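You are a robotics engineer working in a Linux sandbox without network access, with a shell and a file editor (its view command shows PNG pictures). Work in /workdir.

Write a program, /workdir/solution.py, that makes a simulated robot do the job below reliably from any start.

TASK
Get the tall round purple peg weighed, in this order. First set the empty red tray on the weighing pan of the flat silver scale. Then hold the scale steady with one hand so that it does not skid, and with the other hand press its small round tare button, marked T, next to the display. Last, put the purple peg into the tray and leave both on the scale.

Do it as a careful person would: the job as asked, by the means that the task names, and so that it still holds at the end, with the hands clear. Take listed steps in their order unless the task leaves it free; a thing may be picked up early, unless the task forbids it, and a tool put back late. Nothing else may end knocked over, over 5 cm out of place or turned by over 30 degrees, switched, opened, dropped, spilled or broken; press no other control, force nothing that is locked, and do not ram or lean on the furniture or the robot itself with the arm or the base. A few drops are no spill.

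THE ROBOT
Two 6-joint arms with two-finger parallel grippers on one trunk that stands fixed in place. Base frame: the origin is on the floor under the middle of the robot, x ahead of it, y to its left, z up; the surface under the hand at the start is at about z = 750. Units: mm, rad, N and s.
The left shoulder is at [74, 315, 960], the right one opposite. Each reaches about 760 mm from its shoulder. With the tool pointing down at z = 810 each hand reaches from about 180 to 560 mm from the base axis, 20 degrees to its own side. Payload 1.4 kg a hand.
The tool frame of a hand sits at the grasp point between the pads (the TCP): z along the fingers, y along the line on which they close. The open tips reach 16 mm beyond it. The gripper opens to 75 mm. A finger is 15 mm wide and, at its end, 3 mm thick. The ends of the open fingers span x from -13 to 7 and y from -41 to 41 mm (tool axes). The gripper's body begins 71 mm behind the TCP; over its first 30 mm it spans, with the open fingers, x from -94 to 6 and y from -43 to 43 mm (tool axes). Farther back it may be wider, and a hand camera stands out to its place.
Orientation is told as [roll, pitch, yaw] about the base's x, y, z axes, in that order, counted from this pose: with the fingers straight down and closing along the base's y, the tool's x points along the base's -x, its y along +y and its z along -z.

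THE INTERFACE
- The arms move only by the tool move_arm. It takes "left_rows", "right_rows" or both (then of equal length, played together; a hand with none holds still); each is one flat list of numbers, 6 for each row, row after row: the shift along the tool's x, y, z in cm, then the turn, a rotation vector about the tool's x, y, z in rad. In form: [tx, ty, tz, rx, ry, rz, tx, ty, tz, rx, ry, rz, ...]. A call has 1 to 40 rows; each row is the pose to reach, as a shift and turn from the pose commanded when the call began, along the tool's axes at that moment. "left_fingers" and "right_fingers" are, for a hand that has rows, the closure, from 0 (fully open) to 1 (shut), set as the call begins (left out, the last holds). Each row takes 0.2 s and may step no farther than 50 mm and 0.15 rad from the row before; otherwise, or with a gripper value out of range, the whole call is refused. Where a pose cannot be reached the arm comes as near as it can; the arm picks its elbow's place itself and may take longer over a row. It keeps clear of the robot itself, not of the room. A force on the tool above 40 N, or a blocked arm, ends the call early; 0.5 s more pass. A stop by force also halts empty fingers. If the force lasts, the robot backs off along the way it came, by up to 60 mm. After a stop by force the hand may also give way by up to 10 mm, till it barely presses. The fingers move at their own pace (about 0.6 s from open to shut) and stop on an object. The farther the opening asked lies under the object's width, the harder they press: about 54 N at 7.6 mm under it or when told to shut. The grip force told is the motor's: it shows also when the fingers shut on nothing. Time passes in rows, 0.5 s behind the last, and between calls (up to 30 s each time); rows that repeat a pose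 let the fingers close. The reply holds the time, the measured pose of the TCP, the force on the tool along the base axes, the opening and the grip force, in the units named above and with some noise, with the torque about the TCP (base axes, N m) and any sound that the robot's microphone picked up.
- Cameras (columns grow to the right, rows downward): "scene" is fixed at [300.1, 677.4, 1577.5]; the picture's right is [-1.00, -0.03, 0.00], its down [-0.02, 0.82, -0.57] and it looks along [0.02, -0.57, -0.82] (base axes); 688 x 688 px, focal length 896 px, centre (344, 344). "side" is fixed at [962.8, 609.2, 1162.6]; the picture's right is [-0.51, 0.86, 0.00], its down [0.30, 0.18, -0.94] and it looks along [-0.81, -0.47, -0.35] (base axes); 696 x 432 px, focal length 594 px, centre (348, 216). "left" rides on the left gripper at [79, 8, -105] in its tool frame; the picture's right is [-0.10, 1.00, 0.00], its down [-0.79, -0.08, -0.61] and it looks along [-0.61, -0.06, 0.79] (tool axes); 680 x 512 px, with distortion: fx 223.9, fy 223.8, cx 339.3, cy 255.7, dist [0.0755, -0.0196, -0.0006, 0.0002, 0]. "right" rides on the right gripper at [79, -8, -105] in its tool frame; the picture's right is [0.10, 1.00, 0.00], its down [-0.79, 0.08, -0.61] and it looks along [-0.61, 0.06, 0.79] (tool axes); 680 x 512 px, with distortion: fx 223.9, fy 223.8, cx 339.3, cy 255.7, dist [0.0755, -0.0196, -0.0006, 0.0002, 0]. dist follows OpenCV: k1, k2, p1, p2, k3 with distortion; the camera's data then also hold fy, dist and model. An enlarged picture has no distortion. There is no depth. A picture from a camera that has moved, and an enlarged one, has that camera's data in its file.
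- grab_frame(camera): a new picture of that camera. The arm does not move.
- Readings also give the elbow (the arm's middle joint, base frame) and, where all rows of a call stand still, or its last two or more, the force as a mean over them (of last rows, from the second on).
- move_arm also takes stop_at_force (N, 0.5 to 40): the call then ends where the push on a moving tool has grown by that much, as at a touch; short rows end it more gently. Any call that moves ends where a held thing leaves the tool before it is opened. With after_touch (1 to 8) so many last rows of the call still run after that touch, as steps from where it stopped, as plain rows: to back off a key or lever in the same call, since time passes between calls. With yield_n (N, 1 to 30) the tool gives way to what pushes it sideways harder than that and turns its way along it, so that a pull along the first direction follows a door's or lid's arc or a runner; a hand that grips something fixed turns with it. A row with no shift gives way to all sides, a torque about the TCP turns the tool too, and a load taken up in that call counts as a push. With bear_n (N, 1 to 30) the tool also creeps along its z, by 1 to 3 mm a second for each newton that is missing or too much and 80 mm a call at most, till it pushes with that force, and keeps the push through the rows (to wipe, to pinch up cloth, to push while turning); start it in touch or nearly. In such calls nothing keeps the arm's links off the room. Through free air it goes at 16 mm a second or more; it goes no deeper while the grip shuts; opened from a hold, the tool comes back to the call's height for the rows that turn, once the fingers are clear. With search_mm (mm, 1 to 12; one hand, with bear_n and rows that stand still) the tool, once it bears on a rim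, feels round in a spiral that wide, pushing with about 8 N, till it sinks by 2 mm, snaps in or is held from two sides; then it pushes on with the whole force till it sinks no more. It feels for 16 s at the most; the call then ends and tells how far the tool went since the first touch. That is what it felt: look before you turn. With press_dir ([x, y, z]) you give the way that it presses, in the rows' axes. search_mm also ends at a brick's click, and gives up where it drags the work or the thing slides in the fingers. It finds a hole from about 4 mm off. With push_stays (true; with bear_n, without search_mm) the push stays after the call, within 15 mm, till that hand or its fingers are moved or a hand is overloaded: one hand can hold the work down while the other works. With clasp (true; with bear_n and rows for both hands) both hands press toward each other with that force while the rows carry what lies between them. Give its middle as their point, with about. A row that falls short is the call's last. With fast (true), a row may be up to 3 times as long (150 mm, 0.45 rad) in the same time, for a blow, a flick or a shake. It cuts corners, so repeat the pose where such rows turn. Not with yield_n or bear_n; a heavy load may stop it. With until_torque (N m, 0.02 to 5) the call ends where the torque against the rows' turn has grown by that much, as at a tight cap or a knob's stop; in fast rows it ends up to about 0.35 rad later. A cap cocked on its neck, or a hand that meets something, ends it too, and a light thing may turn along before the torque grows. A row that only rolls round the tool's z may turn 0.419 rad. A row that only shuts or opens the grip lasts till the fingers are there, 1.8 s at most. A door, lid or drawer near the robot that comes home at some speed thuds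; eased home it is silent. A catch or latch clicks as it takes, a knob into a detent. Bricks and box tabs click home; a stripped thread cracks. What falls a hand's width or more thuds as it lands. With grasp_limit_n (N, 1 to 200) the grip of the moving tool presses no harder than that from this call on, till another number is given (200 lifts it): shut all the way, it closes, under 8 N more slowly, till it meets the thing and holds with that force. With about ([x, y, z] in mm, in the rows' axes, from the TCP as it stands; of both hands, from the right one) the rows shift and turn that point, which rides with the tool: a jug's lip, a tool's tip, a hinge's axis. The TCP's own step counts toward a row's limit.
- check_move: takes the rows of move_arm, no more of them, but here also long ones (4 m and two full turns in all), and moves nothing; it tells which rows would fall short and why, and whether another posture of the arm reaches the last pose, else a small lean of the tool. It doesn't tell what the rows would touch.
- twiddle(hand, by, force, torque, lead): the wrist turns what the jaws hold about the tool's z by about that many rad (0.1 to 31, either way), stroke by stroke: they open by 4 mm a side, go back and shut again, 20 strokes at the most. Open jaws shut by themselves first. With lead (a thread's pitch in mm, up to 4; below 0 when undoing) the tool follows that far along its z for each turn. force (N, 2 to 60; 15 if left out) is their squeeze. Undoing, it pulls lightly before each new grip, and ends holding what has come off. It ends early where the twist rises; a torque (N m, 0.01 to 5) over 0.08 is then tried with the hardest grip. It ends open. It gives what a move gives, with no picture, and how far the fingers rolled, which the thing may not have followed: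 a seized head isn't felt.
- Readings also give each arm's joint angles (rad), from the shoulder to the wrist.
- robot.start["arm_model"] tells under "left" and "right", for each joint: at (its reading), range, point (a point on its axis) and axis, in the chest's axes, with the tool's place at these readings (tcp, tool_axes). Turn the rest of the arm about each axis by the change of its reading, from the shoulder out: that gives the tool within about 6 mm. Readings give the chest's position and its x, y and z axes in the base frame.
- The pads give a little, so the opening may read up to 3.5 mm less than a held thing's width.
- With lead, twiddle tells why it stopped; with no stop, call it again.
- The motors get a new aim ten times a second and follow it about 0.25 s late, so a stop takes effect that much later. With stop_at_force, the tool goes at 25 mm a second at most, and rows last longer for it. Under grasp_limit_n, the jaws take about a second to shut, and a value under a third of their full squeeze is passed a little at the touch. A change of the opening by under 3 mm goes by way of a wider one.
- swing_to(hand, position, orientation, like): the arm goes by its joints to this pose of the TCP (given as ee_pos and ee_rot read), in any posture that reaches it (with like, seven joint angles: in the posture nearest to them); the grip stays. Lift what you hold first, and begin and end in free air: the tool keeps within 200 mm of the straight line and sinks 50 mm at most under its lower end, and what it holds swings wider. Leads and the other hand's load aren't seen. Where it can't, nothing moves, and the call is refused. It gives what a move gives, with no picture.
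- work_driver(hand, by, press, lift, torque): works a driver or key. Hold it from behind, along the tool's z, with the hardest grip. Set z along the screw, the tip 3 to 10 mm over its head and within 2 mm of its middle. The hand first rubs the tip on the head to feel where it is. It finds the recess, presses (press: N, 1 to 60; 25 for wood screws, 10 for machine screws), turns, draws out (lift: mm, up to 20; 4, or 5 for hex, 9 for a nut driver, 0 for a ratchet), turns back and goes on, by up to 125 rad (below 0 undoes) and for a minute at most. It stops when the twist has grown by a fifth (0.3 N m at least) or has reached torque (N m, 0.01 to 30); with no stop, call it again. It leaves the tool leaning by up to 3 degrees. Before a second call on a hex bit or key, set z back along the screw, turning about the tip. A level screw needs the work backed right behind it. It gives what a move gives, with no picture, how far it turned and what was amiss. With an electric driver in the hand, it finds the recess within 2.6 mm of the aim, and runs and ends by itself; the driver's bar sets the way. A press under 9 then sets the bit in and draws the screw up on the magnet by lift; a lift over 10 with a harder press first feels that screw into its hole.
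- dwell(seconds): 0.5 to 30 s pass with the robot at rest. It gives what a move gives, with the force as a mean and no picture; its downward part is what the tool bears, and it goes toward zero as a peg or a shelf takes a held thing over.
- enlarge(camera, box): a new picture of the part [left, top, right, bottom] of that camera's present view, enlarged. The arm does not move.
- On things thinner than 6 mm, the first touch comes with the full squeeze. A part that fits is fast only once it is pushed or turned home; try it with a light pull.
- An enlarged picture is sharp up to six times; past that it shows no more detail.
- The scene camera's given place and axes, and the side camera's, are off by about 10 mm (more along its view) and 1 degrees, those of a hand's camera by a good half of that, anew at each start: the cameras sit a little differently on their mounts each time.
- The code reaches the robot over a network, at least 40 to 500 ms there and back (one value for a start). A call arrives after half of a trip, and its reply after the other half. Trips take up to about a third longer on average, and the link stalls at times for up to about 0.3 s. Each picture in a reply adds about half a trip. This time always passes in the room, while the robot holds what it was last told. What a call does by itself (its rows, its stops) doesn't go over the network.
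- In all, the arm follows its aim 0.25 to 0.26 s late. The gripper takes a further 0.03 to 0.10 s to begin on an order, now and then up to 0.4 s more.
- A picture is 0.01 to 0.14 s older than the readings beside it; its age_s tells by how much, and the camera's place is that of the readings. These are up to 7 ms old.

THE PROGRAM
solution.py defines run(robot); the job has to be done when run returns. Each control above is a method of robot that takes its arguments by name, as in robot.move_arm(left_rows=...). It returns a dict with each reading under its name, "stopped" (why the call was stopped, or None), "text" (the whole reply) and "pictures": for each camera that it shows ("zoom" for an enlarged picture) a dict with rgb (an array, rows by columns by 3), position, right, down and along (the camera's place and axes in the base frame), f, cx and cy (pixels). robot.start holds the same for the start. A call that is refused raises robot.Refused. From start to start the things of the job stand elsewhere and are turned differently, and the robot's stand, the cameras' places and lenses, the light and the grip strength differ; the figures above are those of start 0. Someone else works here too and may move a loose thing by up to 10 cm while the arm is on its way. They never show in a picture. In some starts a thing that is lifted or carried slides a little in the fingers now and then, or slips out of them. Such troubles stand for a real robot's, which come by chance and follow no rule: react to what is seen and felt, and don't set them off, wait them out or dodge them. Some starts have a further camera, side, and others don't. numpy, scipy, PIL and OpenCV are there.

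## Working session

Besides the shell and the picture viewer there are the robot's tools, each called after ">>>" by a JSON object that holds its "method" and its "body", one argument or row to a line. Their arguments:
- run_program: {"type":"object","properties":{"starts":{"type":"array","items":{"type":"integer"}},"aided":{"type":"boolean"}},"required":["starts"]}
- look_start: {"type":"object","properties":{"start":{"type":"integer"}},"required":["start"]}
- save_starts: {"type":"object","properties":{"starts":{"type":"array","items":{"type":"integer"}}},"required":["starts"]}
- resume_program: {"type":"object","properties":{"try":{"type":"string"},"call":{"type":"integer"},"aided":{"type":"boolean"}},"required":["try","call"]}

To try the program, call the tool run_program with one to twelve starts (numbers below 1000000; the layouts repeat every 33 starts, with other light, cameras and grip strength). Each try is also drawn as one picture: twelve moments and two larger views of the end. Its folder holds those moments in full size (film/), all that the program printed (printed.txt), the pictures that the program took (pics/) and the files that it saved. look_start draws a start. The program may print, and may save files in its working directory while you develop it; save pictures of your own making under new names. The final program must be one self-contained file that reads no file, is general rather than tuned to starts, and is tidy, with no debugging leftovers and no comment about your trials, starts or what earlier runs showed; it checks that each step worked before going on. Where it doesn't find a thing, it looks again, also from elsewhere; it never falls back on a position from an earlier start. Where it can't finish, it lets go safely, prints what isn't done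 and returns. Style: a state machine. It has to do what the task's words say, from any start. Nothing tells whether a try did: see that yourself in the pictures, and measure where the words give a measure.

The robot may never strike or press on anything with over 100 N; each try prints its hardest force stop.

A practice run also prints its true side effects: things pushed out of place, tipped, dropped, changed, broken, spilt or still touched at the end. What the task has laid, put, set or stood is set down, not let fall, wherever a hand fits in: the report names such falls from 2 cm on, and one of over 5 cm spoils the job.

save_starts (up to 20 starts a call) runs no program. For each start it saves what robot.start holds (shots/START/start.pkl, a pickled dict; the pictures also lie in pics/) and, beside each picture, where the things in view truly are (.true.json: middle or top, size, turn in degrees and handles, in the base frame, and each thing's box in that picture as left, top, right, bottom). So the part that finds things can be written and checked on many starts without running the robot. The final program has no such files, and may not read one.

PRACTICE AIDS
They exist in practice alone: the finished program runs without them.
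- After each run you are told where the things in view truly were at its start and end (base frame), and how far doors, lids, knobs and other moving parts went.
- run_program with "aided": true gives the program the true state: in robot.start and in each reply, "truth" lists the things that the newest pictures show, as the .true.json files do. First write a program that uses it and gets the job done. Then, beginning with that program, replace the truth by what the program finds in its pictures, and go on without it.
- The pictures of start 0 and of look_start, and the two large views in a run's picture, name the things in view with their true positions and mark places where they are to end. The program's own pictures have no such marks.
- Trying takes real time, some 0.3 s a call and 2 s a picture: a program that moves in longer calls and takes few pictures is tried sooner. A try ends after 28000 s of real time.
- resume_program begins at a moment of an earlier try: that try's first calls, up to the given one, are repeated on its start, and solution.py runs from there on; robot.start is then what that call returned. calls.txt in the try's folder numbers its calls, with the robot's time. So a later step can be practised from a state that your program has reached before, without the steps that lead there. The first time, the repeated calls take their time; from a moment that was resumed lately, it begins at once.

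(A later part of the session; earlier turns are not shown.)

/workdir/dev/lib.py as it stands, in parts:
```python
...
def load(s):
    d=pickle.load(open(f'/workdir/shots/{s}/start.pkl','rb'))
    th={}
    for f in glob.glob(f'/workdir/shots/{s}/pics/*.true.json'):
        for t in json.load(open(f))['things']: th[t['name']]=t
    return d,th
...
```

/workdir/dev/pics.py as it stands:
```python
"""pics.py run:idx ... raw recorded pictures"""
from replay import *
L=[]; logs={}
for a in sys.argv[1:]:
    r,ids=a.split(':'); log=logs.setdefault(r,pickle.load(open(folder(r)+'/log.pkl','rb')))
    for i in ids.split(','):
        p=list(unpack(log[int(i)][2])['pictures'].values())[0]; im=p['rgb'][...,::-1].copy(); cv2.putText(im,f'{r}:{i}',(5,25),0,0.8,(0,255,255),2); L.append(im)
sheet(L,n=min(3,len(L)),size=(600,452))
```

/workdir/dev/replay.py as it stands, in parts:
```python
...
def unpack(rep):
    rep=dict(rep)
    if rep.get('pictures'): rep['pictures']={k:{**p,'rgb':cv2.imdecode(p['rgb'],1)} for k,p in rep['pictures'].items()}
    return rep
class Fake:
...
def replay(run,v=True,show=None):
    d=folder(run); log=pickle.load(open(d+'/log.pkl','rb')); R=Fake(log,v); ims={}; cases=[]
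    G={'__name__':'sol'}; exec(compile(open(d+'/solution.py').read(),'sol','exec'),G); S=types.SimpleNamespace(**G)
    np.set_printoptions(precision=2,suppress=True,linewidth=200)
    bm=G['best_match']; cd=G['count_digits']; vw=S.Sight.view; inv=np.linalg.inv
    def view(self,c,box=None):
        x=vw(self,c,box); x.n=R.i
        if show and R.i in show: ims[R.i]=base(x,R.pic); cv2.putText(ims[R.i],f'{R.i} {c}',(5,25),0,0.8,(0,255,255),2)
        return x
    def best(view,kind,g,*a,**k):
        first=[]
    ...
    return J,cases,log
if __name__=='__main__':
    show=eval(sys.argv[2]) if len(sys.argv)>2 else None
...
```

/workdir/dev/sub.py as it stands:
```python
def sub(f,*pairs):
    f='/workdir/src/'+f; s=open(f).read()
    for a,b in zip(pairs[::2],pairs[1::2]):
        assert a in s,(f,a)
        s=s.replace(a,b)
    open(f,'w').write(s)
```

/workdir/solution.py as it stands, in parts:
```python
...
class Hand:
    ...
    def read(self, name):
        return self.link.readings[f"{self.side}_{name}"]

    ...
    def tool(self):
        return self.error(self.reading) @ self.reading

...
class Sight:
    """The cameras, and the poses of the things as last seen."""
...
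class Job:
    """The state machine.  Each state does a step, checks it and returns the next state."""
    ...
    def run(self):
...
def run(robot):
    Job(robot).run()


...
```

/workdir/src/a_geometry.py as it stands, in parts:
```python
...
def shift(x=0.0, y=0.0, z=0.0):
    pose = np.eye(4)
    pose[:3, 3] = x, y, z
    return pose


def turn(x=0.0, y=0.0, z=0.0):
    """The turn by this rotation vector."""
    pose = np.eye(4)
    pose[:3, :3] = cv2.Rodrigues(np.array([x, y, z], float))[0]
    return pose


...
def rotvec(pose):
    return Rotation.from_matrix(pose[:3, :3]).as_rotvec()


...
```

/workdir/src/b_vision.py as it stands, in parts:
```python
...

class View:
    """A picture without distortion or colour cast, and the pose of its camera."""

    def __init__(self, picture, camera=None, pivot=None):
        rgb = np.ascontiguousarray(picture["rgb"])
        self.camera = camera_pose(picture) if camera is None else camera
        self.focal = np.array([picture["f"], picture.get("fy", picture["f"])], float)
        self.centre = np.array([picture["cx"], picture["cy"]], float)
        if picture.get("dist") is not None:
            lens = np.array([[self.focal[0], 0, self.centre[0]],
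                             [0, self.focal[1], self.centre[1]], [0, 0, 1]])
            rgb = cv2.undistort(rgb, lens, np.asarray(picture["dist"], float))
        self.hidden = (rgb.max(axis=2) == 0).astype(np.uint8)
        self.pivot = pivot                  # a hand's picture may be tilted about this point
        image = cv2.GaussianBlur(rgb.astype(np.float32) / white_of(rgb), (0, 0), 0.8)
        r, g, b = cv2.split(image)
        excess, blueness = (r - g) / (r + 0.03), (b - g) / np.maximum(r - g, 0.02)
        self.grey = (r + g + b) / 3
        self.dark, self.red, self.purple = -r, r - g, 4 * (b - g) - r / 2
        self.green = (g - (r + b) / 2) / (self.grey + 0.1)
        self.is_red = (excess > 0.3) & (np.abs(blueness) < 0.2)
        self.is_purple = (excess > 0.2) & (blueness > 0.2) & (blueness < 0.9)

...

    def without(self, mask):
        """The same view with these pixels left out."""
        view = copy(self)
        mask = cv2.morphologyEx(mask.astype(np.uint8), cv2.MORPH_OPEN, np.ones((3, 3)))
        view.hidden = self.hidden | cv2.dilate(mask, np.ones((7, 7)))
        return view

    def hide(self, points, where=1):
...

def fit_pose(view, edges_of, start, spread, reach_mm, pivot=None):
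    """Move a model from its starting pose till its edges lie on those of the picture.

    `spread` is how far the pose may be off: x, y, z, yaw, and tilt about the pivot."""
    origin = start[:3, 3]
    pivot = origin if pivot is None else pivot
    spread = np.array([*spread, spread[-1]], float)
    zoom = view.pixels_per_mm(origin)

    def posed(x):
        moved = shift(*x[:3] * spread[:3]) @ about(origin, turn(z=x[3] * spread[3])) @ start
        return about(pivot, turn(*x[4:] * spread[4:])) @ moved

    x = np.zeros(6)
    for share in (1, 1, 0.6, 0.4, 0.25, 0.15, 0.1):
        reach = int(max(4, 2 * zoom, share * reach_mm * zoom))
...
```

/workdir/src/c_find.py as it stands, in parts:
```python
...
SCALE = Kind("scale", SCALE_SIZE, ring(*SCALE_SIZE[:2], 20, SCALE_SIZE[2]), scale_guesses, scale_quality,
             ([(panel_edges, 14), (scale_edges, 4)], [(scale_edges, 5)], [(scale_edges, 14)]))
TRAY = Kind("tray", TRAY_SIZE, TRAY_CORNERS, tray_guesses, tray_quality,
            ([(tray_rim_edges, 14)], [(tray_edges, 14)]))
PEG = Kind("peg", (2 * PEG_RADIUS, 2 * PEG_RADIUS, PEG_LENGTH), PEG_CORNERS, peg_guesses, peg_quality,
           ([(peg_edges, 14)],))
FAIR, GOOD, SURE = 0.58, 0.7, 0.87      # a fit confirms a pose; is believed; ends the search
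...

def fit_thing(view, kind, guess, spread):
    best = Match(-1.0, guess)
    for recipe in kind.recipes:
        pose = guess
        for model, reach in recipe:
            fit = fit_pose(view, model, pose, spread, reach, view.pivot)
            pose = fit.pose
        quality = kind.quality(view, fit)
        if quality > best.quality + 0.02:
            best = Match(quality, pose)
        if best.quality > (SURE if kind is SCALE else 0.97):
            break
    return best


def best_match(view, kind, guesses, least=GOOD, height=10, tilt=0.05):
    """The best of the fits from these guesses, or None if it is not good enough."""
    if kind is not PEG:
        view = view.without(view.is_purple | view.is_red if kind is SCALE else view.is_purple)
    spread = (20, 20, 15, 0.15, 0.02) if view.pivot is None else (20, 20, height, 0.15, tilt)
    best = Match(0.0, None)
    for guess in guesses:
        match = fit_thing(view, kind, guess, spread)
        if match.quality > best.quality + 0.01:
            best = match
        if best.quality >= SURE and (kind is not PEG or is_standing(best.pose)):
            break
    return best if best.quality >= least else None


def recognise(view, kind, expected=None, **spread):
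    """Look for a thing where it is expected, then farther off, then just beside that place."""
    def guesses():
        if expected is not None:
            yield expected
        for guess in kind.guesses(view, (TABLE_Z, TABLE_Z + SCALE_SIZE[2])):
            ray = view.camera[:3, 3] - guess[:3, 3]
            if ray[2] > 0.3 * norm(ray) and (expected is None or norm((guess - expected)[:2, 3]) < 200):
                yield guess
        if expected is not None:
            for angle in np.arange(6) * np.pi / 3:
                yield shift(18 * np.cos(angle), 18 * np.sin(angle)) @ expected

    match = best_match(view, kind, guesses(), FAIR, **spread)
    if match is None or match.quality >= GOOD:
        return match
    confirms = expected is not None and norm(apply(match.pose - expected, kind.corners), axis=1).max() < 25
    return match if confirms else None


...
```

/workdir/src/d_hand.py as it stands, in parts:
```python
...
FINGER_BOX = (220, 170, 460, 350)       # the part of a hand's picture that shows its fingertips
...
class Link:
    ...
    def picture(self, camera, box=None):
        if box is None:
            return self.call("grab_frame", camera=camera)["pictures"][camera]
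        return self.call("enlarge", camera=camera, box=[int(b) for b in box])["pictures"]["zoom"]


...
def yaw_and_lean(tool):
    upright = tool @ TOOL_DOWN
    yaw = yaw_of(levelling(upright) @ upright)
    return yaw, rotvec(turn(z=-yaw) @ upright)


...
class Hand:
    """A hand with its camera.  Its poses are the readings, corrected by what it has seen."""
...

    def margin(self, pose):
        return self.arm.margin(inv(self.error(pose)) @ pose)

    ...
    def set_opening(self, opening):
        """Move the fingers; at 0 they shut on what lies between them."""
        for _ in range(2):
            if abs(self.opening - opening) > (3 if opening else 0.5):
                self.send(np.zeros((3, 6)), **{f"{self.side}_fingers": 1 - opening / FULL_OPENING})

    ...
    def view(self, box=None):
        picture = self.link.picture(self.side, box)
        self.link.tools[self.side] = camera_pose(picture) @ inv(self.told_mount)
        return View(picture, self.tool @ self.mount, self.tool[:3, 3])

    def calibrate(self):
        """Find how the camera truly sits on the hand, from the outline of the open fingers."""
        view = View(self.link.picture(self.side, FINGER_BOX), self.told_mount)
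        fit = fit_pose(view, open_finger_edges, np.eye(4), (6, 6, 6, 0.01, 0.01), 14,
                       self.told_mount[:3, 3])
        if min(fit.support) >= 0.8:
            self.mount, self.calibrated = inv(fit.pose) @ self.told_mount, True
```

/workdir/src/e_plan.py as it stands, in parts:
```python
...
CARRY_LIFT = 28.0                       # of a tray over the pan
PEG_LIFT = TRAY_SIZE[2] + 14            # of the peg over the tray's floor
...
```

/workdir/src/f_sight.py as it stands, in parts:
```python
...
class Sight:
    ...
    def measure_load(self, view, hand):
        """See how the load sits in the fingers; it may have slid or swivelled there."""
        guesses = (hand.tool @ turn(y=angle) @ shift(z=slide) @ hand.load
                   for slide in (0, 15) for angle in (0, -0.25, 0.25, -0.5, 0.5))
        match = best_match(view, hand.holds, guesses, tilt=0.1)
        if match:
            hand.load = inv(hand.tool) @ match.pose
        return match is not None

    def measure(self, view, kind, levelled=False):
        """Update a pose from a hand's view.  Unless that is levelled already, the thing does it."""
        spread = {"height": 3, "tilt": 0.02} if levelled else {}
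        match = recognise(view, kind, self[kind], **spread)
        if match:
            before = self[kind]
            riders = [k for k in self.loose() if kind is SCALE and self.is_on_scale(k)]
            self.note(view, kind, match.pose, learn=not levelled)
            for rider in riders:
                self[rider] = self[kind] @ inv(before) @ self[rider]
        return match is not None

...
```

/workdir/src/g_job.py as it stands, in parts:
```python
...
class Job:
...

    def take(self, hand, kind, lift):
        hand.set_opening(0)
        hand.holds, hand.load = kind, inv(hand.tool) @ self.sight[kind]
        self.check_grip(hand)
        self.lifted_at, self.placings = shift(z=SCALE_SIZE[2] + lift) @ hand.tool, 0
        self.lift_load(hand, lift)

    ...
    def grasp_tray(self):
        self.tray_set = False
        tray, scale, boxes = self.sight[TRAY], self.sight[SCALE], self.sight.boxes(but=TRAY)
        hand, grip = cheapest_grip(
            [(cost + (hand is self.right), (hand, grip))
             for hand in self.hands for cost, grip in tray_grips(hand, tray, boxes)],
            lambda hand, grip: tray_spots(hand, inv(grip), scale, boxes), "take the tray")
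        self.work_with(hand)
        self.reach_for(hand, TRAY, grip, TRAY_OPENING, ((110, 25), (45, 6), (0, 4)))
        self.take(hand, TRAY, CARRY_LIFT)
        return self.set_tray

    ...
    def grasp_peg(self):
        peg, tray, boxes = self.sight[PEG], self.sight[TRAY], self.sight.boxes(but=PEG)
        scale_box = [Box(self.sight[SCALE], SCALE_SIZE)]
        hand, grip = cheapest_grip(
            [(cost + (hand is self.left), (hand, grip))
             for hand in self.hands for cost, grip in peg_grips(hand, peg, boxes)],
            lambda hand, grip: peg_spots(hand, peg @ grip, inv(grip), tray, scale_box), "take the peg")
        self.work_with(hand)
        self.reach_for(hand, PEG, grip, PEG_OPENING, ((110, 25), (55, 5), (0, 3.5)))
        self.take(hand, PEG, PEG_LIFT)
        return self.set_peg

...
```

```bash
cd /workdir/dev; python3 replay.py 015_start109 > /tmp/o.txt; awk '/== hold_scale/{f=1} f' /tmp/o.txt | grep -v peg | cut -c1-140 | head -34; python3 - <<'EOF'
import pickle
log=pickle.load(open('/workdir/runs/015_start109/log.pkl','rb'))
for i,(n,k,r) in enumerate(log):
    if k.get('push_stays'):
        print(i,[ (r2.get('left_still pressing with'), r2.get('left_ee_pos'), r2.get('left_force')) for n2,k2,r2 in log[i:i+14] if n2=='move_arm'])
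for i,(n,k,r) in enumerate(log):
    if k.get('push_stays'):
        print(r['text']); 
        for n2,k2,r2 in log[i+1:i+14]:
            if n2=='move_arm' and r2.get('left_still pressing with') is None: print('----',r2['text']); break
        break
EOF
python3 replay.py 015_start161 > /tmp/o2.txt; grep "^==" /tmp/o2.txt | cut -c1-80
```

```text
== hold_scale tilt [[1.7, 2.7, -4.8], [0.0, 0.0, 0.0]]
 47 71s l n5 d[54 76 31]  -> [332   6 874] F[ 4 -2  0] w74.9 
 48 73s l n3 d[0 0 0] {'left_fingers': 1.0} -> [332   6 874] F[ 3 -2  0] w0.0 
 49 74s l n2 d[-4 -1  8]  -> [336   4 873] F[-4  2  0] w0.0 
      pic50 left scale q0.97 [457   4 750] yaw-47 lean0.03
 51 76s l n3 d[-5 17 51]  -> [344   4 820] F[-3  0  3] w0.0 
      pic52 left scale q0.92 [457   7 751] yaw-47 lean0.01
 53 79s l n3 d[ 2 -8 25] {'stop_at_force': 18} -> [348  -7 798] F[-2  4  2] w0.0 
      pic54 left scale q0.95 [456   4 751] yaw-47 lean0.00
 55 83s l n10 d[0 0 0] {'bear_n': 9, 'push_stays': True} -> [354 -14 791] F[-4  4  9] w0.0 
== press_tare tilt [[3.0, 3.3, -6.9], [0.0, 0.0, 0.0]]
 56 86s r n11 d[-124  210  106]  -> [ 440 -120  868] F[-6 -2 -2] w74.9 
 57 88s r n3 d[0 0 0] {'right_fingers': 1.0} -> [ 440 -120  868] F[-3 -2  0] w0.0 
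 58 89s r n2 d[ 4 -6 -8]  -> [ 440 -127  866] F[7 3 0] w0.0 
      pic59 right scale q0.94 [464  10 760] yaw-53 lean0.08
 60 91s r n3 d[ 4 16 48]  -> [ 424 -104  825] F[ 6  1 -1] w0.0 
      pic61 right scale q0.94 [456  13 750] yaw-52 lean0.03
 62 95s r n3 d[ 6  2 43] {'stop_at_force': 18} -> [421 -90 793] F[-2 -1  2] w0.0 
      pic63 right scale q0.93 [456  12 752] yaw-53 lean0.02
press_tare: the scale is no longer held
== recover tilt [[3.0, 3.3, -6.9], [-2.3, 6.0, -0.3]]
 64 97s r n5 d[-27  29 -97]  -> [422 -94 885] F[-1  0 -2] w0.0 
 65 100s r n3 d[0 0 0] {'right_fingers': 0.0} -> [421 -94 886] F[ 1  0 -1] w74.9 
 66 102s l n5 d[   4  -43 -101]  -> [354 -14 868] F[-1  0 -2] w0.0 
 67 103s l n2 d[  6 -15 -19]  -> [356 -20 890] F[ 1  1 -3] w0.0 
 68 105s l n3 d[0 0 0] {'left_fingers': 0.0} -> [356 -21 890] F[ 2 -1 -1] w74.9 
== survey tilt [[3.0, 3.3, -6.9], [-2.3, 6.0, -0.3]]
      pic69 left scale q0.89 [452   5 758] yaw-46 lean0.04
      pic70 right scale q0.92 [449   5 746] yaw-53 lean0.06
      pic71 scene scale q0.99 [459   2 752] yaw-50 lean0.02
      pic72 side scale q0.95 [449  12 759] yaw-50 lean0.01
      pic73 scene scale q0.99 [459   1 751] yaw-50 lean0.01
      pic69 left tray q1.00 [467  20 769] yaw132 lean0.01
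      pic70 right tray q1.00 [466  20 759] yaw128 lean0.08
55 [(9, [354.1, -13.7, 791.0], [-3.5, 4.4, 9.4]), (9, [356.7, -17.3, 791.2], [-4.5, 4.5, 13.2]), (9, [357.4, -18.5, 790.8], [-2.6, 5.2, 11.6]), (9, [357.5, -18.6, 790.8], [-3.7, 5.5, 10.8]), (9, [357.6, -18.8, 790.8], [-3.5, 4.6, 11.0]), (9, [357.6, -18.9, 790.8], [-3.6, 5.1, 11.5]), (9, [358.1, -19.3, 790.7], [-6.3, 6.8, 13.6]), (9, [358.1, -19.4, 790.7], [-4.1, 5.6, 11.9]), (None, [353.6, -13.6, 868.5], [-0.6, 0.4, -2.3]), (None, [356.0, -20.5, 890.0], [0.7, 1.0, -2.7]), (None, [356.4, -20.8, 890.5], [1.7, -0.8, -0.6])]
89 [(9, [360.5, -19.7, 791.8], [-3.2, 3.8, 8.5]), (9, [364.0, -24.3, 791.2], [-4.0, 5.6, 11.6]), (9, [365.1, -25.9, 791.2], [-2.5, 5.1, 11.0]), (9, [365.3, -26.3, 791.3], [-1.8, 3.0, 9.8]), (9, [366.0, -27.5, 791.0], [-3.8, 6.4, 12.2]), (9, [366.0, -27.6, 791.0], [-3.0, 5.6, 11.8]), (9, [366.1, -27.7, 791.0], [-3.7, 4.7, 12.1]), (9, [366.2, -27.8, 791.0], [-3.5, 5.3, 11.8]), (None, [357.7, -14.1, 859.2], [0.0, 0.3, -2.0]), (None, [366.5, -30.3, 890.5], [0.0, 0.7, -2.5]), (None, [366.8, -31.5, 892.3], [-0.3, -1.1, -1.9])]
122 [(9, [355.2, -13.5, 791.7], [-4.1, 3.0, 9.6]), (9, [358.7, -18.5, 791.4], [-5.4, 4.8, 11.7]), (9, [359.7, -19.5, 791.5], [-3.0, 3.8, 11.3]), (9, [359.7, -19.5, 791.5], [-3.8, 3.4, 11.4]), (9, [359.8, -19.6, 791.5], [-3.7, 3.7, 11.4]), (9, [359.8, -19.7, 791.5], [-3.1, 4.1, 10.7]), (9, [360.4, -20.3, 791.3], [-5.1, 3.9, 12.4]), (9, [360.5, -20.4, 791.3], [-4.5, 4.2, 11.4]), (9, [360.5, -20.4, 791.3], [-4.5, 4.7, 12.4]), (None, [353.9, -13.4, 869.8], [0.5, 0.1, -1.9])]
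159 [(9, [355.4, -16.7, 791.1], [-3.5, 4.2, 8.9]), (9, [357.7, -19.9, 790.8], [-3.1, 6.1, 10.4]), (9, [357.9, -20.8, 791.0], [-3.4, 4.8, 12.8]), (9, [358.1, -21.3, 790.9], [-5.3, 6.2, 13.3]), (9, [358.5, -21.9, 791.1], [-2.9, 4.4, 12.0]), (9, [358.5, -22.0, 791.1], [-3.1, 4.1, 11.7]), (9, [358.6, -22.1, 791.1], [-3.9, 4.8, 12.1]), (9, [358.6, -22.2, 791.1], [-3.0, 5.2, 12.3]), (None, [353.6, -13.8, 867.3], [-0.2, 0.0, -2.3]), (None, [357.7, -22.6, 891.6], [2.6, -0.3, -1.8]), (None, [357.8, -22.7, 892.0], [2.6, -1.7, -0.5])]
192 [(9, [351.7, -12.4, 790.7], [-1.6, 2.7, 9.2]), (9, [352.6, -14.1, 790.7], [-3.8, 4.1, 11.9]), (9, [352.7, -14.2, 790.7], [-3.6, 4.6, 12.3]), (9, [352.7, -14.3, 790.7], [-3.5, 4.1, 11.6]), (9, [352.7, -14.3, 790.7], [-3.0, 3.9, 11.9]), (9, [352.8, -14.4, 790.7], [-2.5, 4.5, 10.8]), (9, [352.8, -14.5, 790.7], [-4.1, 4.1, 13.0]), (9, [352.8, -14.5, 790.7], [-3.5, 4.2, 11.3]), (9, [352.9, -14.6, 790.7], [-2.8, 4.1, 12.2]), (None, [338.0, 4.0, 811.9], [1.7, -1.8, -1.7])]
time: 82.9
left_ee_pos: [354.1, -13.7, 791.0]
left_ee_rot: [-0.398, 0.054, 0.748]
left_force: [-3.5, 4.4, 9.4]
left_mean force: [-3.31, 4.32, 7.37]
left_still pressing with: 9
left_moment: [0.2, 0.05, -0.02]
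left_grip_width: 0.0
left_grasp_force: 42.6
left_joint angles: [0.675, 0.555, 0.0, 2.018, 0.182, 1.464, 1.456]
left_elbow: [184.1, 201.0, 1184.1]
right_ee_pos: [297.0, -330.7, 949.9]
right_ee_rot: [-0.004, -0.148, -0.003]
right_force: [0.1, 0.4, 0.0]
right_mean force: [0.78, 0.29, 0.17]
right_moment: [0.0, 0.03, -0.08]
right_grip_width: 74.9
right_grasp_force: 0.1
right_joint angles: [-0.117, -0.091, 0.0, 2.016, 1.066, 1.559, -0.113]
right_elbow: [56.1, -299.9, 1223.0]
left joints allow a turn about the tool's z of: [3.665, -0.524]
chest position: [-0.2, -0.0, 960.0]
chest axes: [[1.0, 0.0, 0.0001], [0.0, 1.0, -0.0001], [-0.0001, 0.0001, 1.0]]
---- time: 101.5
left_ee_pos: [353.6, -13.6, 868.5]
left_ee_rot: [-0.366, 0.059, 0.747]
left_force: [-0.6, 0.4, -2.3]
left_moment: [-0.06, -0.02, -0.02]
left_grip_width: 0.0
left_grasp_force: 42.1
left_joint angles: [0.674, 0.4, 0.0, 1.876, 0.51, 1.463, 1.452]
left_elbow: [155.9, 222.9, 1203.0]
right_ee_pos: [421.3, -93.6, 885.9]
right_ee_rot: [0.344, -0.236, 0.605]
right_force: [1.7, 0.5, -1.5]
right_moment: [-0.02, -0.01, 0.0]
right_grip_width: 74.9
right_grasp_force: 0.0
right_joint angles: [0.391, 0.618, 0.0, 1.407, 0.963, 1.185, -0.227]
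right_elbow: [220.1, -233.9, 1175.1]
left joints allow a turn about the tool's z of: [3.665, -0.524]
chest position: [-0.1, -0.0, 960.0]
chest axes: [[1.0, 0.0, 0.0], [0.0, 1.0, 0.0], [0.0, 0.0, 1.0]]
== prepare tilt [[0.0, 0.0, 0.0], [0.0, 0.0, 0.0]]
== survey tilt [[0.0, 0.0, 0.0], [0.0, 0.0, 0.0]]
== grasp_tray tilt [[0.0, 0.0, 0.0], [0.0, 0.0, 0.0]]
== set_tray tilt [[-1.4, -0.9, -2.7], [0.0, 0.0, 0.0]]
== inspect tilt [[-1.6, 2.1, -7.2], [0.0, 0.0, 0.0]]
== grasp_tray tilt [[-1.2, 1.1, -4.3], [0.0, 0.0, 0.0]]
== set_tray tilt [[-1.2, 1.1, -4.3], [0.3, -1.6, 1.9]]
== inspect tilt [[-1.2, 1.1, -4.3], [-0.1, -0.8, -0.3]]
== hold_scale tilt [[-1.2, 1.1, -4.3], [0.3, 0.6, -0.2]]
== press_tare tilt [[-1.0, 1.8, -0.7], [0.3, 0.6, -0.2]]
== check_tare tilt [[-1.0, 1.8, -0.7], [1.7, -1.8, -2.9]]
== grasp_peg tilt [[-1.0, 1.8, -0.7], [1.7, -1.8, -2.9]]
== set_peg tilt [[-1.0, 1.8, -0.7], [1.7, -1.8, -2.9]]
== inspect tilt [[-1.0, 1.8, -0.7], [-0.6, -2.0, 1.6]]
== finish tilt [[-1.0, 1.8, -0.7], [0.3, -0.2, 0.7]]
```

```bash
cd /workdir/dev; awk '/== grasp_tray/{f=1} f' /tmp/o2.txt | grep -v peg | cut -c1-150 | head -44; python3 pics.py 015_start109:54,63,97 015_start161:31,36,43
```

```text
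== grasp_tray tilt [[0.0, 0.0, 0.0], [0.0, 0.0, 0.0]]
 12 16s l n12 d[-170 -218   96]  -> [480 114 883] F[-3  4  0] w75.0 
 13 18s l n3 d[27 -4 22]  -> [480 112 852] F[2 1 2] w75.0 
 14 20s l n3 d[0 0 0] {'left_fingers': 0.44} -> [480 112 852] F[1 1 2] w42.0 
      pic15 left tray q0.98 [544 171 754] yaw10 lean0.02
 16 23s l n4 d[-10 -11  61]  -> [525 113 810] F[-3  2  1] w42.0 
      pic17 left tray q0.97 [546 172 750] yaw10 lean0.01
 18 27s l n3 d[ 1  1 46] {'stop_at_force': 18} -> [555 124 777] F[-5  3 -1] w42.0 
      pic19 left tray q1.00 [548 173 750] yaw10 lean0.01
 20 29s l n3 d[0 0 0] {'left_fingers': 1.0} -> [556 124 777] F[0 1 1] w2.0 
 21 31s l n3 d[0 0 0] {'left_fingers': 1.0} -> [556 124 777] F[-2  0  2] w2.0 
 22 33s l n4 d[-37   5 -41]  -> [553 124 819] F[ 0  0 -2] w2.0 
      pic23 left tray q0.92 [542 171 793] yaw9 lean0.02 LOAD [21.7 44.6 19.3]
== set_tray tilt [[-1.4, -0.9, -2.7], [0.0, 0.0, 0.0]]
 24 38s l n19 d[  23 -216  -52]  -> [543 -98 825] F[-6  5  1] w2.0 
      pic25 left tray q0.93 [589 -87 800] yaw-74 lean0.01 LOAD [17.4 44.2 23.5]
      pic25 left scale q0.99 [556 -74 753] yaw-77 lean0.03
 26 41s l n3 d[ 15  -4 -26]  -> [525 -74 817] F[ 6 -3 -2] w2.0 
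      pic27 left tray q0.88 [562 -50 780] yaw-83 lean0.25 LOAD [34.1 37.8 17.3]
      pic27 left scale q0.90 [556 -69 751] yaw-76 lean0.00
 28 44s l n5 d[-22   4   1]  -> [533 -88 833] F[ 4 -3 -2] w2.0 
      pic29 left tray q0.90 [572 -67 798] yaw-77 lean0.03 LOAD [32.6 37.9 16.2]
      pic29 left scale q0.90 [554 -72 751] yaw-76 lean0.01
 30 48s l n3 d[23 -7 18] {'stop_at_force': 18} -> [534 -92 816] F[-3  3  1] w2.0 
 31 50s l n2 d[15 -2  0] {'stop_at_force': 18} -> [534 -89 812] F[-1  1  1] w2.0 
      pic32 left tray q0.92 [573 -52 781] yaw-73 lean0.22 LOAD [37.8 44.4  3.3]
      pic32 left scale q0.98 [556 -67 750] yaw-76 lean0.01
 33 53s l n4 d[-7 -9 15] {'stop_at_force': 18} -> [ 532 -103  801] F[-10   8   1] w2.0 
      pic34 left tray q0.94 [574 -44 762] yaw-67 lean0.36 LOAD [60.4 51.8  0.4]
      pic34 left scale q0.88 [554 -72 749] yaw-77 lean0.01
 35 56s l n6 d[-23  -2 -30] {'stop_at_force': 18} -> [ 518 -101  822] F[ 6 -4 -3] w2.0 
 36 58s l n2 d[-9 -5  4] {'stop_at_force': 18} -> [ 516 -108  826] F[ 2 -1 -2] w2.0 
      pic37 left tray q0.94 [568 -65 773] yaw-77 lean0.00 LOAD [62.9 52.7 -4. ]
      pic37 left scale q0.96 [555 -73 752] yaw-76 lean0.02
 38 61s l n2 d[4 4 6] {'stop_at_force': 18} -> [ 520 -112  831] F[-1  2  0] w2.0 
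      pic39 left tray q0.82 [573 -68 778] yaw-76 lean0.01 LOAD [63.1 53.2 -4.1]
      pic39 left scale q0.95 [554 -72 750] yaw-76 lean0.00
 40 64s l n6 d[0 0 0] {'bear_n': 2} -> [ 523 -113  822] F[-7  6  3] w2.0 
 41 66s l n3 d[0 0 0] {'left_fingers': 0.55} -> [ 524 -114  824] F[-4  4  3] w34.0 
 42 68s l n4 d[ -3   3 -67]  -> [513 -59 848] F[ 4 -3 -2] w34.0 
== inspect tilt [[-1.6, 2.1, -7.2], [0.0, 0.0, 0.0]]
 43 69s l n3 d[-45   9 -16]  -> [511 -61 890] F[ 0  0 -3] w34.0 
 44 75s l n22 d[-11  18   1]  -> [526 -68 912] F[0 0 0] w34.0 
 45 77s l n3 d[0 0 0] {'left_fingers': 0.0} -> [527 -68 910] F[ 3 -2  1] w74.5 Traceback (most recent call last):
  File "/workdir/dev/pics.py", line 7, in <module>
    p=list(unpack(log[int(i)][2])['pictures'].values())[0]; im=p['rgb'][...,::-1].copy(); cv2.putText(im,f'{r}:{i}',(5,25),0,0.8,(0,255,255),2); L.append(im)
      ~~~~~~~~~~~~~~~~~~~~~~~~~~~~~~~~~~~~~~~~~~~~~~~~~^^^
IndexError: list index out of range
```

```bash
cd /workdir/dev; python3 replay.py 015_start161 "[23,25,27,29,32,34,37,39,46]" > /tmp/o2.txt; awk '/^ 45 /{f=1} f' /tmp/o2.txt | grep -v peg | cut -c1-150 | head -34; python3 pics.py 015_start161:23,25,27,29,32,34,37,39,46
```

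```text
 45 77s l n3 d[0 0 0] {'left_fingers': 0.0} -> [527 -68 910] F[ 3 -2  1] w74.5 
      pic46 left scale q0.96 [551 -67 747] yaw-77 lean0.02
      pic46 left tray q0.99 [ 573 -106  766] yaw95 lean0.02
== grasp_tray tilt [[-1.2, 1.1, -4.3], [0.0, 0.0, 0.0]]
 47 83s l n18 d[  65  381 -252]  -> [303 331 955] F[3 0 0] w74.5 
 48 88s r n21 d[-201  191   91]  -> [ 514 -142  896] F[-5 -3 -2] w75.0 
 49 90s r n3 d[0 0 0] {'right_fingers': 0.44} -> [ 514 -142  896] F[-6 -2 -2] w42.0 
 50 91s r n2 d[ 5 -3 -7]  -> [ 516 -144  894] F[5 2 0] w42.0 
      pic51 right tray q1.00 [ 569 -108  764] yaw96 lean0.03
 52 94s r n4 d[-1  2 73]  -> [ 522 -121  837] F[-1  0  2] w42.0 
 53 96s r n2 d[10  3  3]  -> [ 519 -127  829] F[2 2 1] w42.0 
      pic54 right tray q0.98 [ 572 -105  769] yaw96 lean0.00
 55 100s r n3 d[-8  2 47] {'stop_at_force': 18} -> [ 521 -111  790] F[ 1 -1  2] w42.0 
      pic56 right tray q0.91 [ 570 -101  768] yaw96 lean0.00
 57 102s r n2 d[-6 -5 -1] {'stop_at_force': 18} -> [ 522 -105  787] F[-5 -3  1] w42.0 
      pic58 right tray q0.97 [ 570 -102  768] yaw96 lean0.00
 59 105s r n3 d[0 0 0] {'right_fingers': 1.0} -> [ 523 -105  788] F[0 0 1] w2.0 
 60 106s r n3 d[0 0 0] {'right_fingers': 1.0} -> [ 523 -105  788] F[0 0 2] w2.0 
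 61 108s r n3 d[-10  -4 -37]  -> [ 517 -108  810] F[ 1  0 -3] w2.0 
 62 109s r n2 d[ -5 -10  -4]  -> [ 525 -104  817] F[-1 -1 -2] w2.0 
      pic63 right tray q0.97 [ 574 -101  798] yaw96 lean0.01 LOAD [ 10.4 -44.3  25.5]
== set_tray tilt [[-1.2, 1.1, -4.3], [0.3, -1.6, 1.9]]
 64 112s r n4 d[-26   6  21]  -> [523 -71 818] F[-6 -4 -1] w2.0 
      pic65 right tray q0.98 [571 -63 798] yaw103 lean0.00 LOAD [ 10.4 -44.2  25.4]
      pic65 right scale q0.97 [552 -64 752] yaw-76 lean0.01
 66 115s r n3 d[ 6  5 24] {'stop_at_force': 18} -> [521 -70 795] F[-2 -2  1] w2.0 
      pic67 right tray q0.98 [569 -60 774] yaw104 lean0.01 LOAD [ 10.4 -44.2  25.4]
      pic67 right scale q0.98 [552 -65 750] yaw-76 lean0.01
 68 118s r n6 d[0 0 0] {'bear_n': 2} -> [523 -68 787] F[-1 -2  4] w2.0 
 69 120s r n3 d[0 0 0] {'right_fingers': 0.55} -> [524 -68 787] F[ 1 -1  3] w34.2 
 70 122s r n4 d[ -1  -5 -74]  -> [520 -88 838] F[ 0  1 -2] w34.2 
== inspect tilt [[-1.2, 1.1, -4.3], [-0.1, -0.8, -0.3]]
 71 124s r n3 d[-13  -6 -45]  -> [520 -89 887] F[-2 -1 -2] w34.2 
 72 129s r n20 d[ -7 -13  -7]  -> [530 -80 897] F[ 2  2 -1] w34.2 
```

View /workdir/dev/m.png

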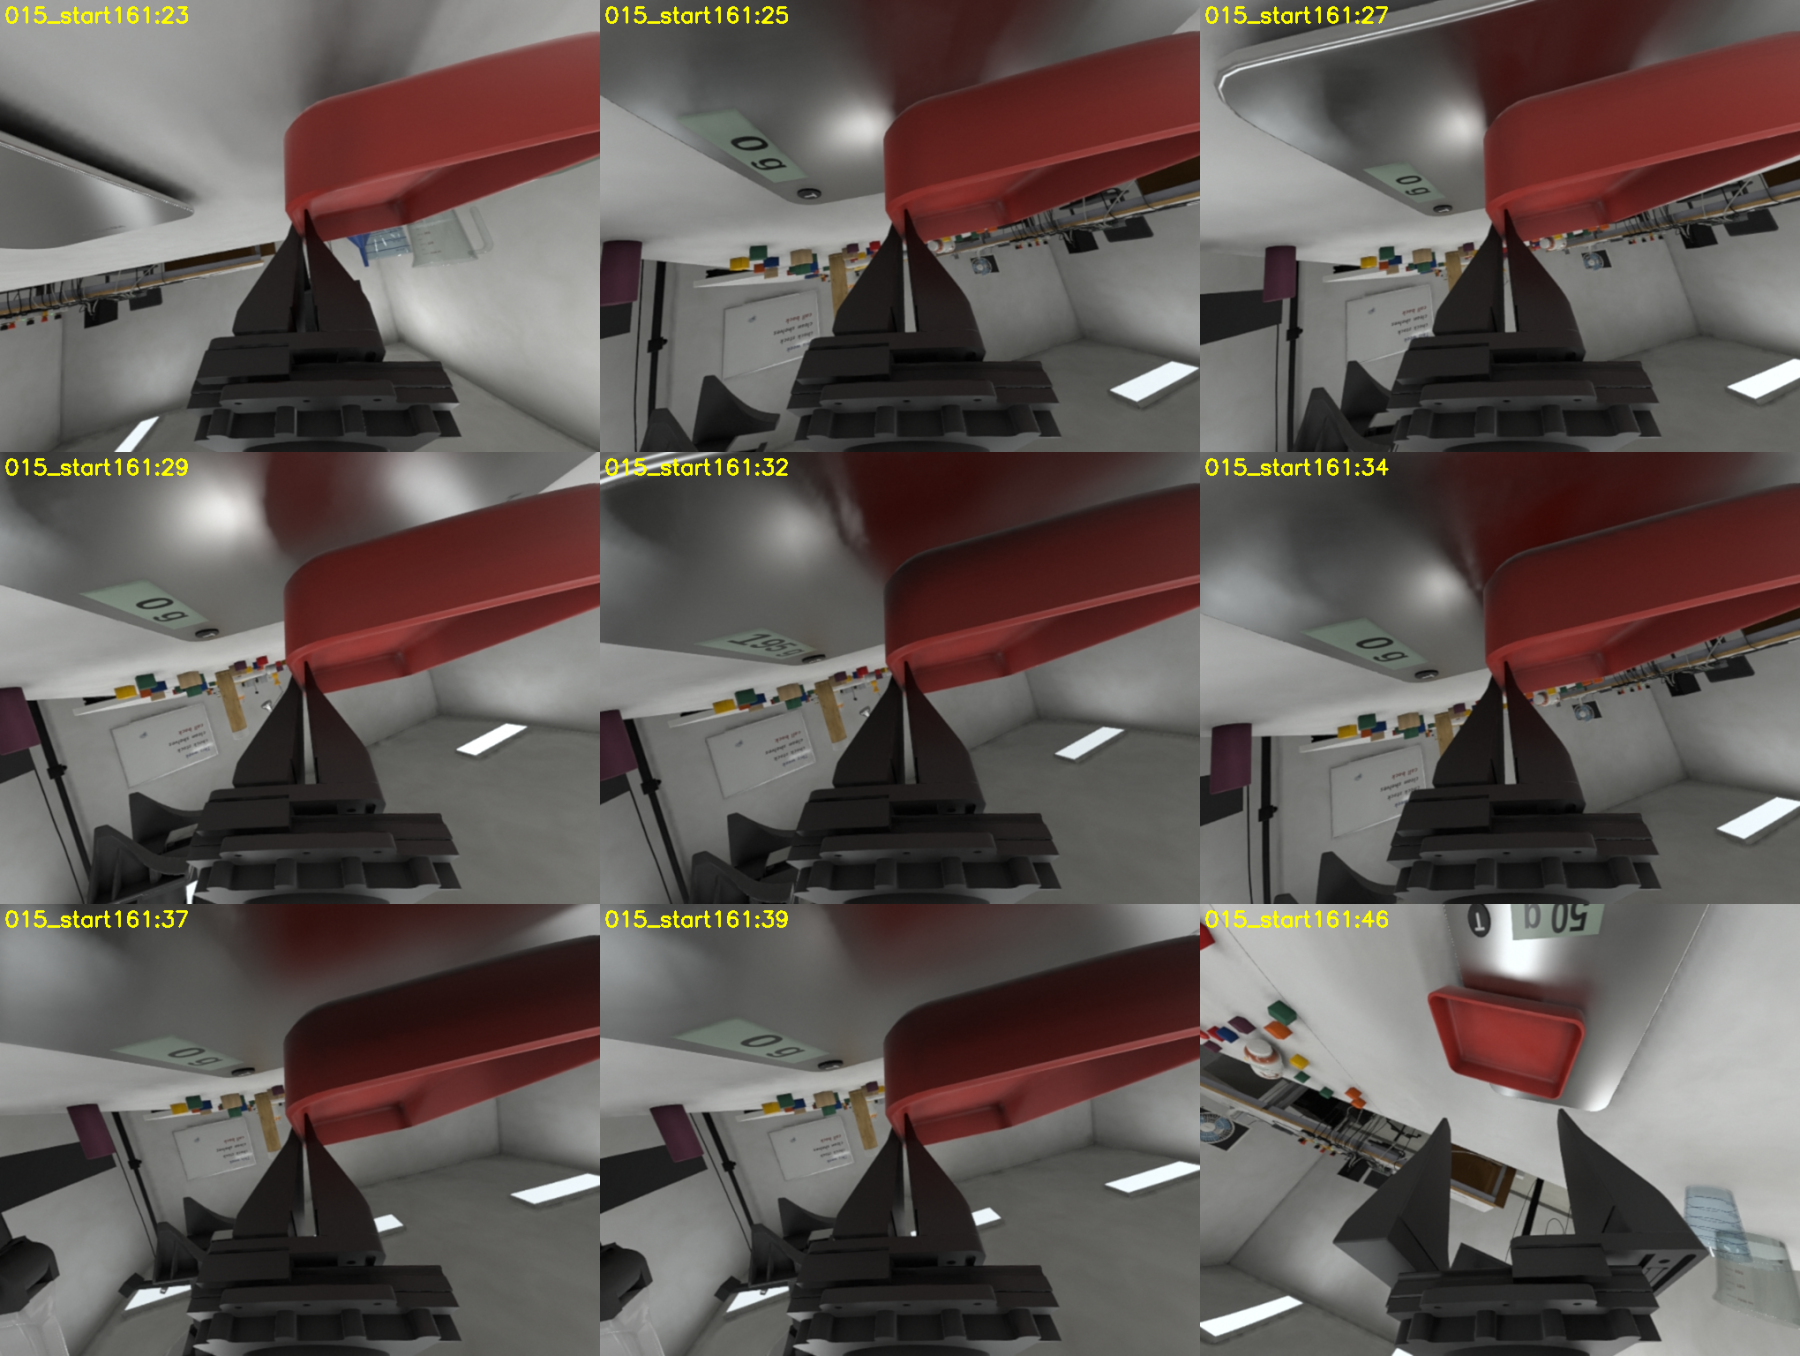

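```bash
cd /workdir/dev; cat > loads.py <<'EOF'
"""collect load sequences from recorded runs -> /workdir/dev/loads.pkl"""
import replay as rp, glob, os, pickle, numpy as np, types, sys
from numpy.linalg import inv
def collect(d):
    log=pickle.load(open(d+'/log.pkl','rb')); R=rp.Fake(log,False)
    G={'__name__':'sol'}; exec(compile(open(d+'/solution.py').read(),'sol','exec'),G); S=types.SimpleNamespace(**G); G['print']=lambda *a:None
    seqs=[]; last={}
    rf,tk,ml=S.Job.reach_for,S.Job.take,S.Sight.measure_load
    def reach_for(self,hand,kind,aim,*a): last['aim']=aim; return rf(self,hand,kind,aim,*a)
    def take(self,hand,kind,*a):
        seqs.append(dict(run=os.path.basename(d),kind=kind.name,grip=last['aim'],seen=self.sight[kind].copy(),mount=hand.mount.copy(),side=hand.side,views=[]))
        ll=self.lift_load
        def lift_load(h,x):
            seqs[-1].setdefault('load0',h.load.copy()); return ll(h,x)
        self.lift_load=lift_load
        try: return tk(self,hand,kind,*a)
        finally: del self.lift_load
    def measure_load(self,view,hand):
        r=ml(self,view,hand); p=log[R.i][2]['pictures']
        seqs[-1]['views'].append(dict(n=R.i,pic=p,hidden=np.packbits(view.hidden),tool=hand.tool.copy(),old=hand.load.copy(),ok=r)); return r
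    S.Job.reach_for,S.Job.take,S.Sight.measure_load=reach_for,take,measure_load
    try: S.Job(R).run()
    except rp.End: pass
    return seqs
if __name__=='__main__':
    for d in sorted(glob.glob('/workdir/runs/'+sys.argv[1])):
        if os.path.exists(d+'/log.pkl') and not os.path.exists(d+'/loads.pkl'):
            try: pickle.dump(collect(d),open(d+'/loads.pkl','wb'))
            except Exception as e: print(d,repr(e))
EOF
(python3 loads.py "01[35]*" & python3 loads.py "009*"; python3 loads.py "01[24]*"; wait) 2>&1 | tail; ls ../runs/*/loads.pkl | wc -l
```

```text
45
```

```bash
cd /workdir/dev; python3 - <<'EOF'
from sub import sub
sub('b_vision.py',
'''class View:
    """A picture without distortion or colour cast, and the pose of its camera."""

    def __init__(self, picture, camera=None, pivot=None):
''','''# How far a pose may be off: along x, y and z, in yaw, and in tilt about x and y.
FIXED_SPREAD = (20, 20, 15, 0.15, 0.02, 0.02)
HAND_SPREAD = (20, 20, 10, 0.15, 0.05, 0.05)
LEVELLED_SPREAD = (20, 20, 3, 0.15, 0.02, 0.02)
FINGER_SPREAD = (6, 6, 6, 0.01, 0.01, 0.01)
LOAD_SPREAD = (6, 0.5, 6, 0.005, 0.005, 0.08)


class View:
    """A picture without distortion or colour cast, and the pose of its camera.

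    Poses in it may be off by the spread; they tilt about the pivot, or else about their origin."""

    def __init__(self, picture, camera=None, spread=FIXED_SPREAD, pivot=None):
''',
'''        self.pivot = pivot                  # a hand's picture may be tilted about this point
''','''        self.spread, self.pivot = spread, pivot
''',
'''def fit_pose(view, edges_of, start, spread, reach_mm, pivot=None):
    """Move a model from its starting pose till its edges lie on those of the picture.

    `spread` is how far the pose may be off: x, y, z, yaw, and tilt about the pivot."""
    origin = start[:3, 3]
    pivot = origin if pivot is None else pivot
    spread = np.array([*spread, spread[-1]], float)
''','''def fit_pose(view, edges_of, start, reach_mm):
    """Move a model from its starting pose till its edges lie on those of the picture."""
    origin, spread = start[:3, 3], np.array(view.spread, float)
    pivot = origin if view.pivot is None else view.pivot
''',
'''    def without(self, mask):
        """The same view with these pixels left out."""
        view = copy(self)
        mask = cv2.morphologyEx(mask.astype(np.uint8), cv2.MORPH_OPEN, np.ones((3, 3)))
        view.hidden = self.hidden | cv2.dilate(mask, np.ones((7, 7)))
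        return view
''','''    def but(self, **changes):
        view = copy(self)
        vars(view).update(changes)
        return view

    def without(self, mask):
        """The same view with these pixels left out."""
        mask = cv2.morphologyEx(mask.astype(np.uint8), cv2.MORPH_OPEN, np.ones((3, 3)))
        return self.but(hidden=self.hidden | cv2.dilate(mask, np.ones((7, 7))))
''')
sub('c_find.py',
'def fit_thing(view, kind, guess, spread):','def fit_thing(view, kind, guess):',
'fit_pose(view, model, pose, spread, reach, view.pivot)','fit_pose(view, model, pose, reach)',
'def best_match(view, kind, guesses, least=GOOD, height=10, tilt=0.05):','def best_match(view, kind, guesses, least=GOOD):',
'''    spread = (20, 20, 15, 0.15, 0.02) if view.pivot is None else (20, 20, height, 0.15, tilt)
''','',
'fit_thing(view, kind, guess, spread)','fit_thing(view, kind, guess)',
'def recognise(view, kind, expected=None, **spread):','def recognise(view, kind, expected=None):',
'guesses(), FAIR, **spread)','guesses(), FAIR)')
sub('d_hand.py',
'return View(picture, self.tool @ self.mount, self.tool[:3, 3])','return View(picture, self.tool @ self.mount, HAND_SPREAD, self.tool[:3, 3])',
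'''        view = View(self.link.picture(self.side, FINGER_BOX), self.told_mount)
        fit = fit_pose(view, open_finger_edges, np.eye(4), (6, 6, 6, 0.01, 0.01), 14,
                       self.told_mount[:3, 3])
''','''        picture = self.link.picture(self.side, FINGER_BOX)
        view = View(picture, self.told_mount, FINGER_SPREAD, self.told_mount[:3, 3])
        fit = fit_pose(view, open_finger_edges, np.eye(4), 14)
''',
'''    def margin(self, pose):
        return self.arm.margin''','''    def seat_load(self, seen):
        """Move the load toward a pose seen, as far as sliding and swivelling between the pads goes."""
        change = seen @ inv(self.load)
        self.load = shift(change[0, 3], 0, change[2, 3]) @ turn(y=rotvec(change)[1]) @ self.load

    def margin(self, pose):
        return self.arm.margin''')
sub('f_sight.py',
'''        guesses = (hand.tool @ turn(y=angle) @ shift(z=slide) @ hand.load
                   for slide in (0, 15) for angle in (0, -0.25, 0.25, -0.5, 0.5))
        match = best_match(view, hand.holds, guesses, tilt=0.1)
        if match:
            hand.load = inv(hand.tool) @ match.pose
''','''        view = view.but(camera=hand.mount, spread=LOAD_SPREAD, pivot=np.zeros(3))
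        guesses = (turn(y=angle) @ shift(z=slide) @ hand.load
                   for slide in (0, 15) for angle in (0, -0.25, 0.25, -0.5, 0.5))
        match = best_match(view, hand.holds, guesses)
        if match:
            hand.seat_load(match.pose)
''',
'''        spread = {"height": 3, "tilt": 0.02} if levelled else {}
        match = recognise(view, kind, self[kind], **spread)
''','''        match = recognise(view.but(spread=LEVELLED_SPREAD) if levelled else view, kind, self[kind])
''')
sub('g_job.py',
'''    def take(self, hand, kind, lift):
        hand.set_opening(0)
        hand.holds, hand.load = kind, inv(hand.tool) @ self.sight[kind]
''','''    def take(self, hand, kind, grip, lift):
        seen = inv(hand.tool) @ self.sight[kind]
        hand.set_opening(0)
        hand.holds, hand.load = kind, inv(grip)
        hand.seat_load(seen)
''',
'self.take(hand, TRAY, CARRY_LIFT)','self.take(hand, TRAY, grip, CARRY_LIFT)',
'self.take(hand, PEG, PEG_LIFT)','self.take(hand, PEG, grip, PEG_LIFT)')
EOF
cat > t33.py <<'EOF'
from lib import *
import replay as rp
KINDS={k.name:k for k in (SCALE,TRAY,PEG)}
class H: 
    seat_load=Hand.seat_load
def d(load,grip):
    c=load@grip; return np.r_[c[:3,3],np.degrees(rotvec(c))]
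def f(x): return '('+' '.join(f'{v:.0f}' for v in x)+')'
def seqs(pat,kind):
    for p in sorted(glob.glob(f'/workdir/runs/{pat}/loads.pkl')):
        for s in pickle.load(open(p,'rb')):
            if s['kind']==kind and s['views']: yield s
def views(s):
    for w in s['views']:
        pic=list(rp.unpack({'pictures':w['pic']})['pictures'].values())[0]
        v=View(pic,s['mount']); v.hidden=np.unpackbits(w['hidden'])[:v.hidden.size].reshape(v.hidden.shape); yield w,v,pic
if __name__=='__main__':
  bm=best_match; Q=[]
  def best_match(*a,**k):
    m=bm(*a,**k); Q.append(m); return m
  for s in seqs(sys.argv[1],sys.argv[2]):
    h=H(); h.mount=s['mount']; h.holds=KINDS[s['kind']]; h.load=inv(s['grip']); h.seat_load(s['load0']); g=s['grip']
    pitch=yaw_and_lean(s['seen']@g)[1]
    out=f"{s['run'][1:].replace('start','')} p{-pitch[1]:.2f} {f(d(s['load0'],g))}"
    for w,v,pic in views(s):
        ok=Sight.measure_load(None,v,h); x=d(h.load,g)
        out+=f" {Q[-1].quality if ok else 0:.2f}{f(x[[0,2,4]])}"
    print(out,'| old',f(d(w['old'],g)))
EOF
python3 t33.py "*" tray
```

```text
Traceback (most recent call last):
  File "/workdir/dev/t33.py", line 27, in <module>
    out+=f" {Q[-1].quality if ok else 0:.2f}{f(x[[0,2,4]])}"
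             ~^^^^
IndexError: list index out of range
```

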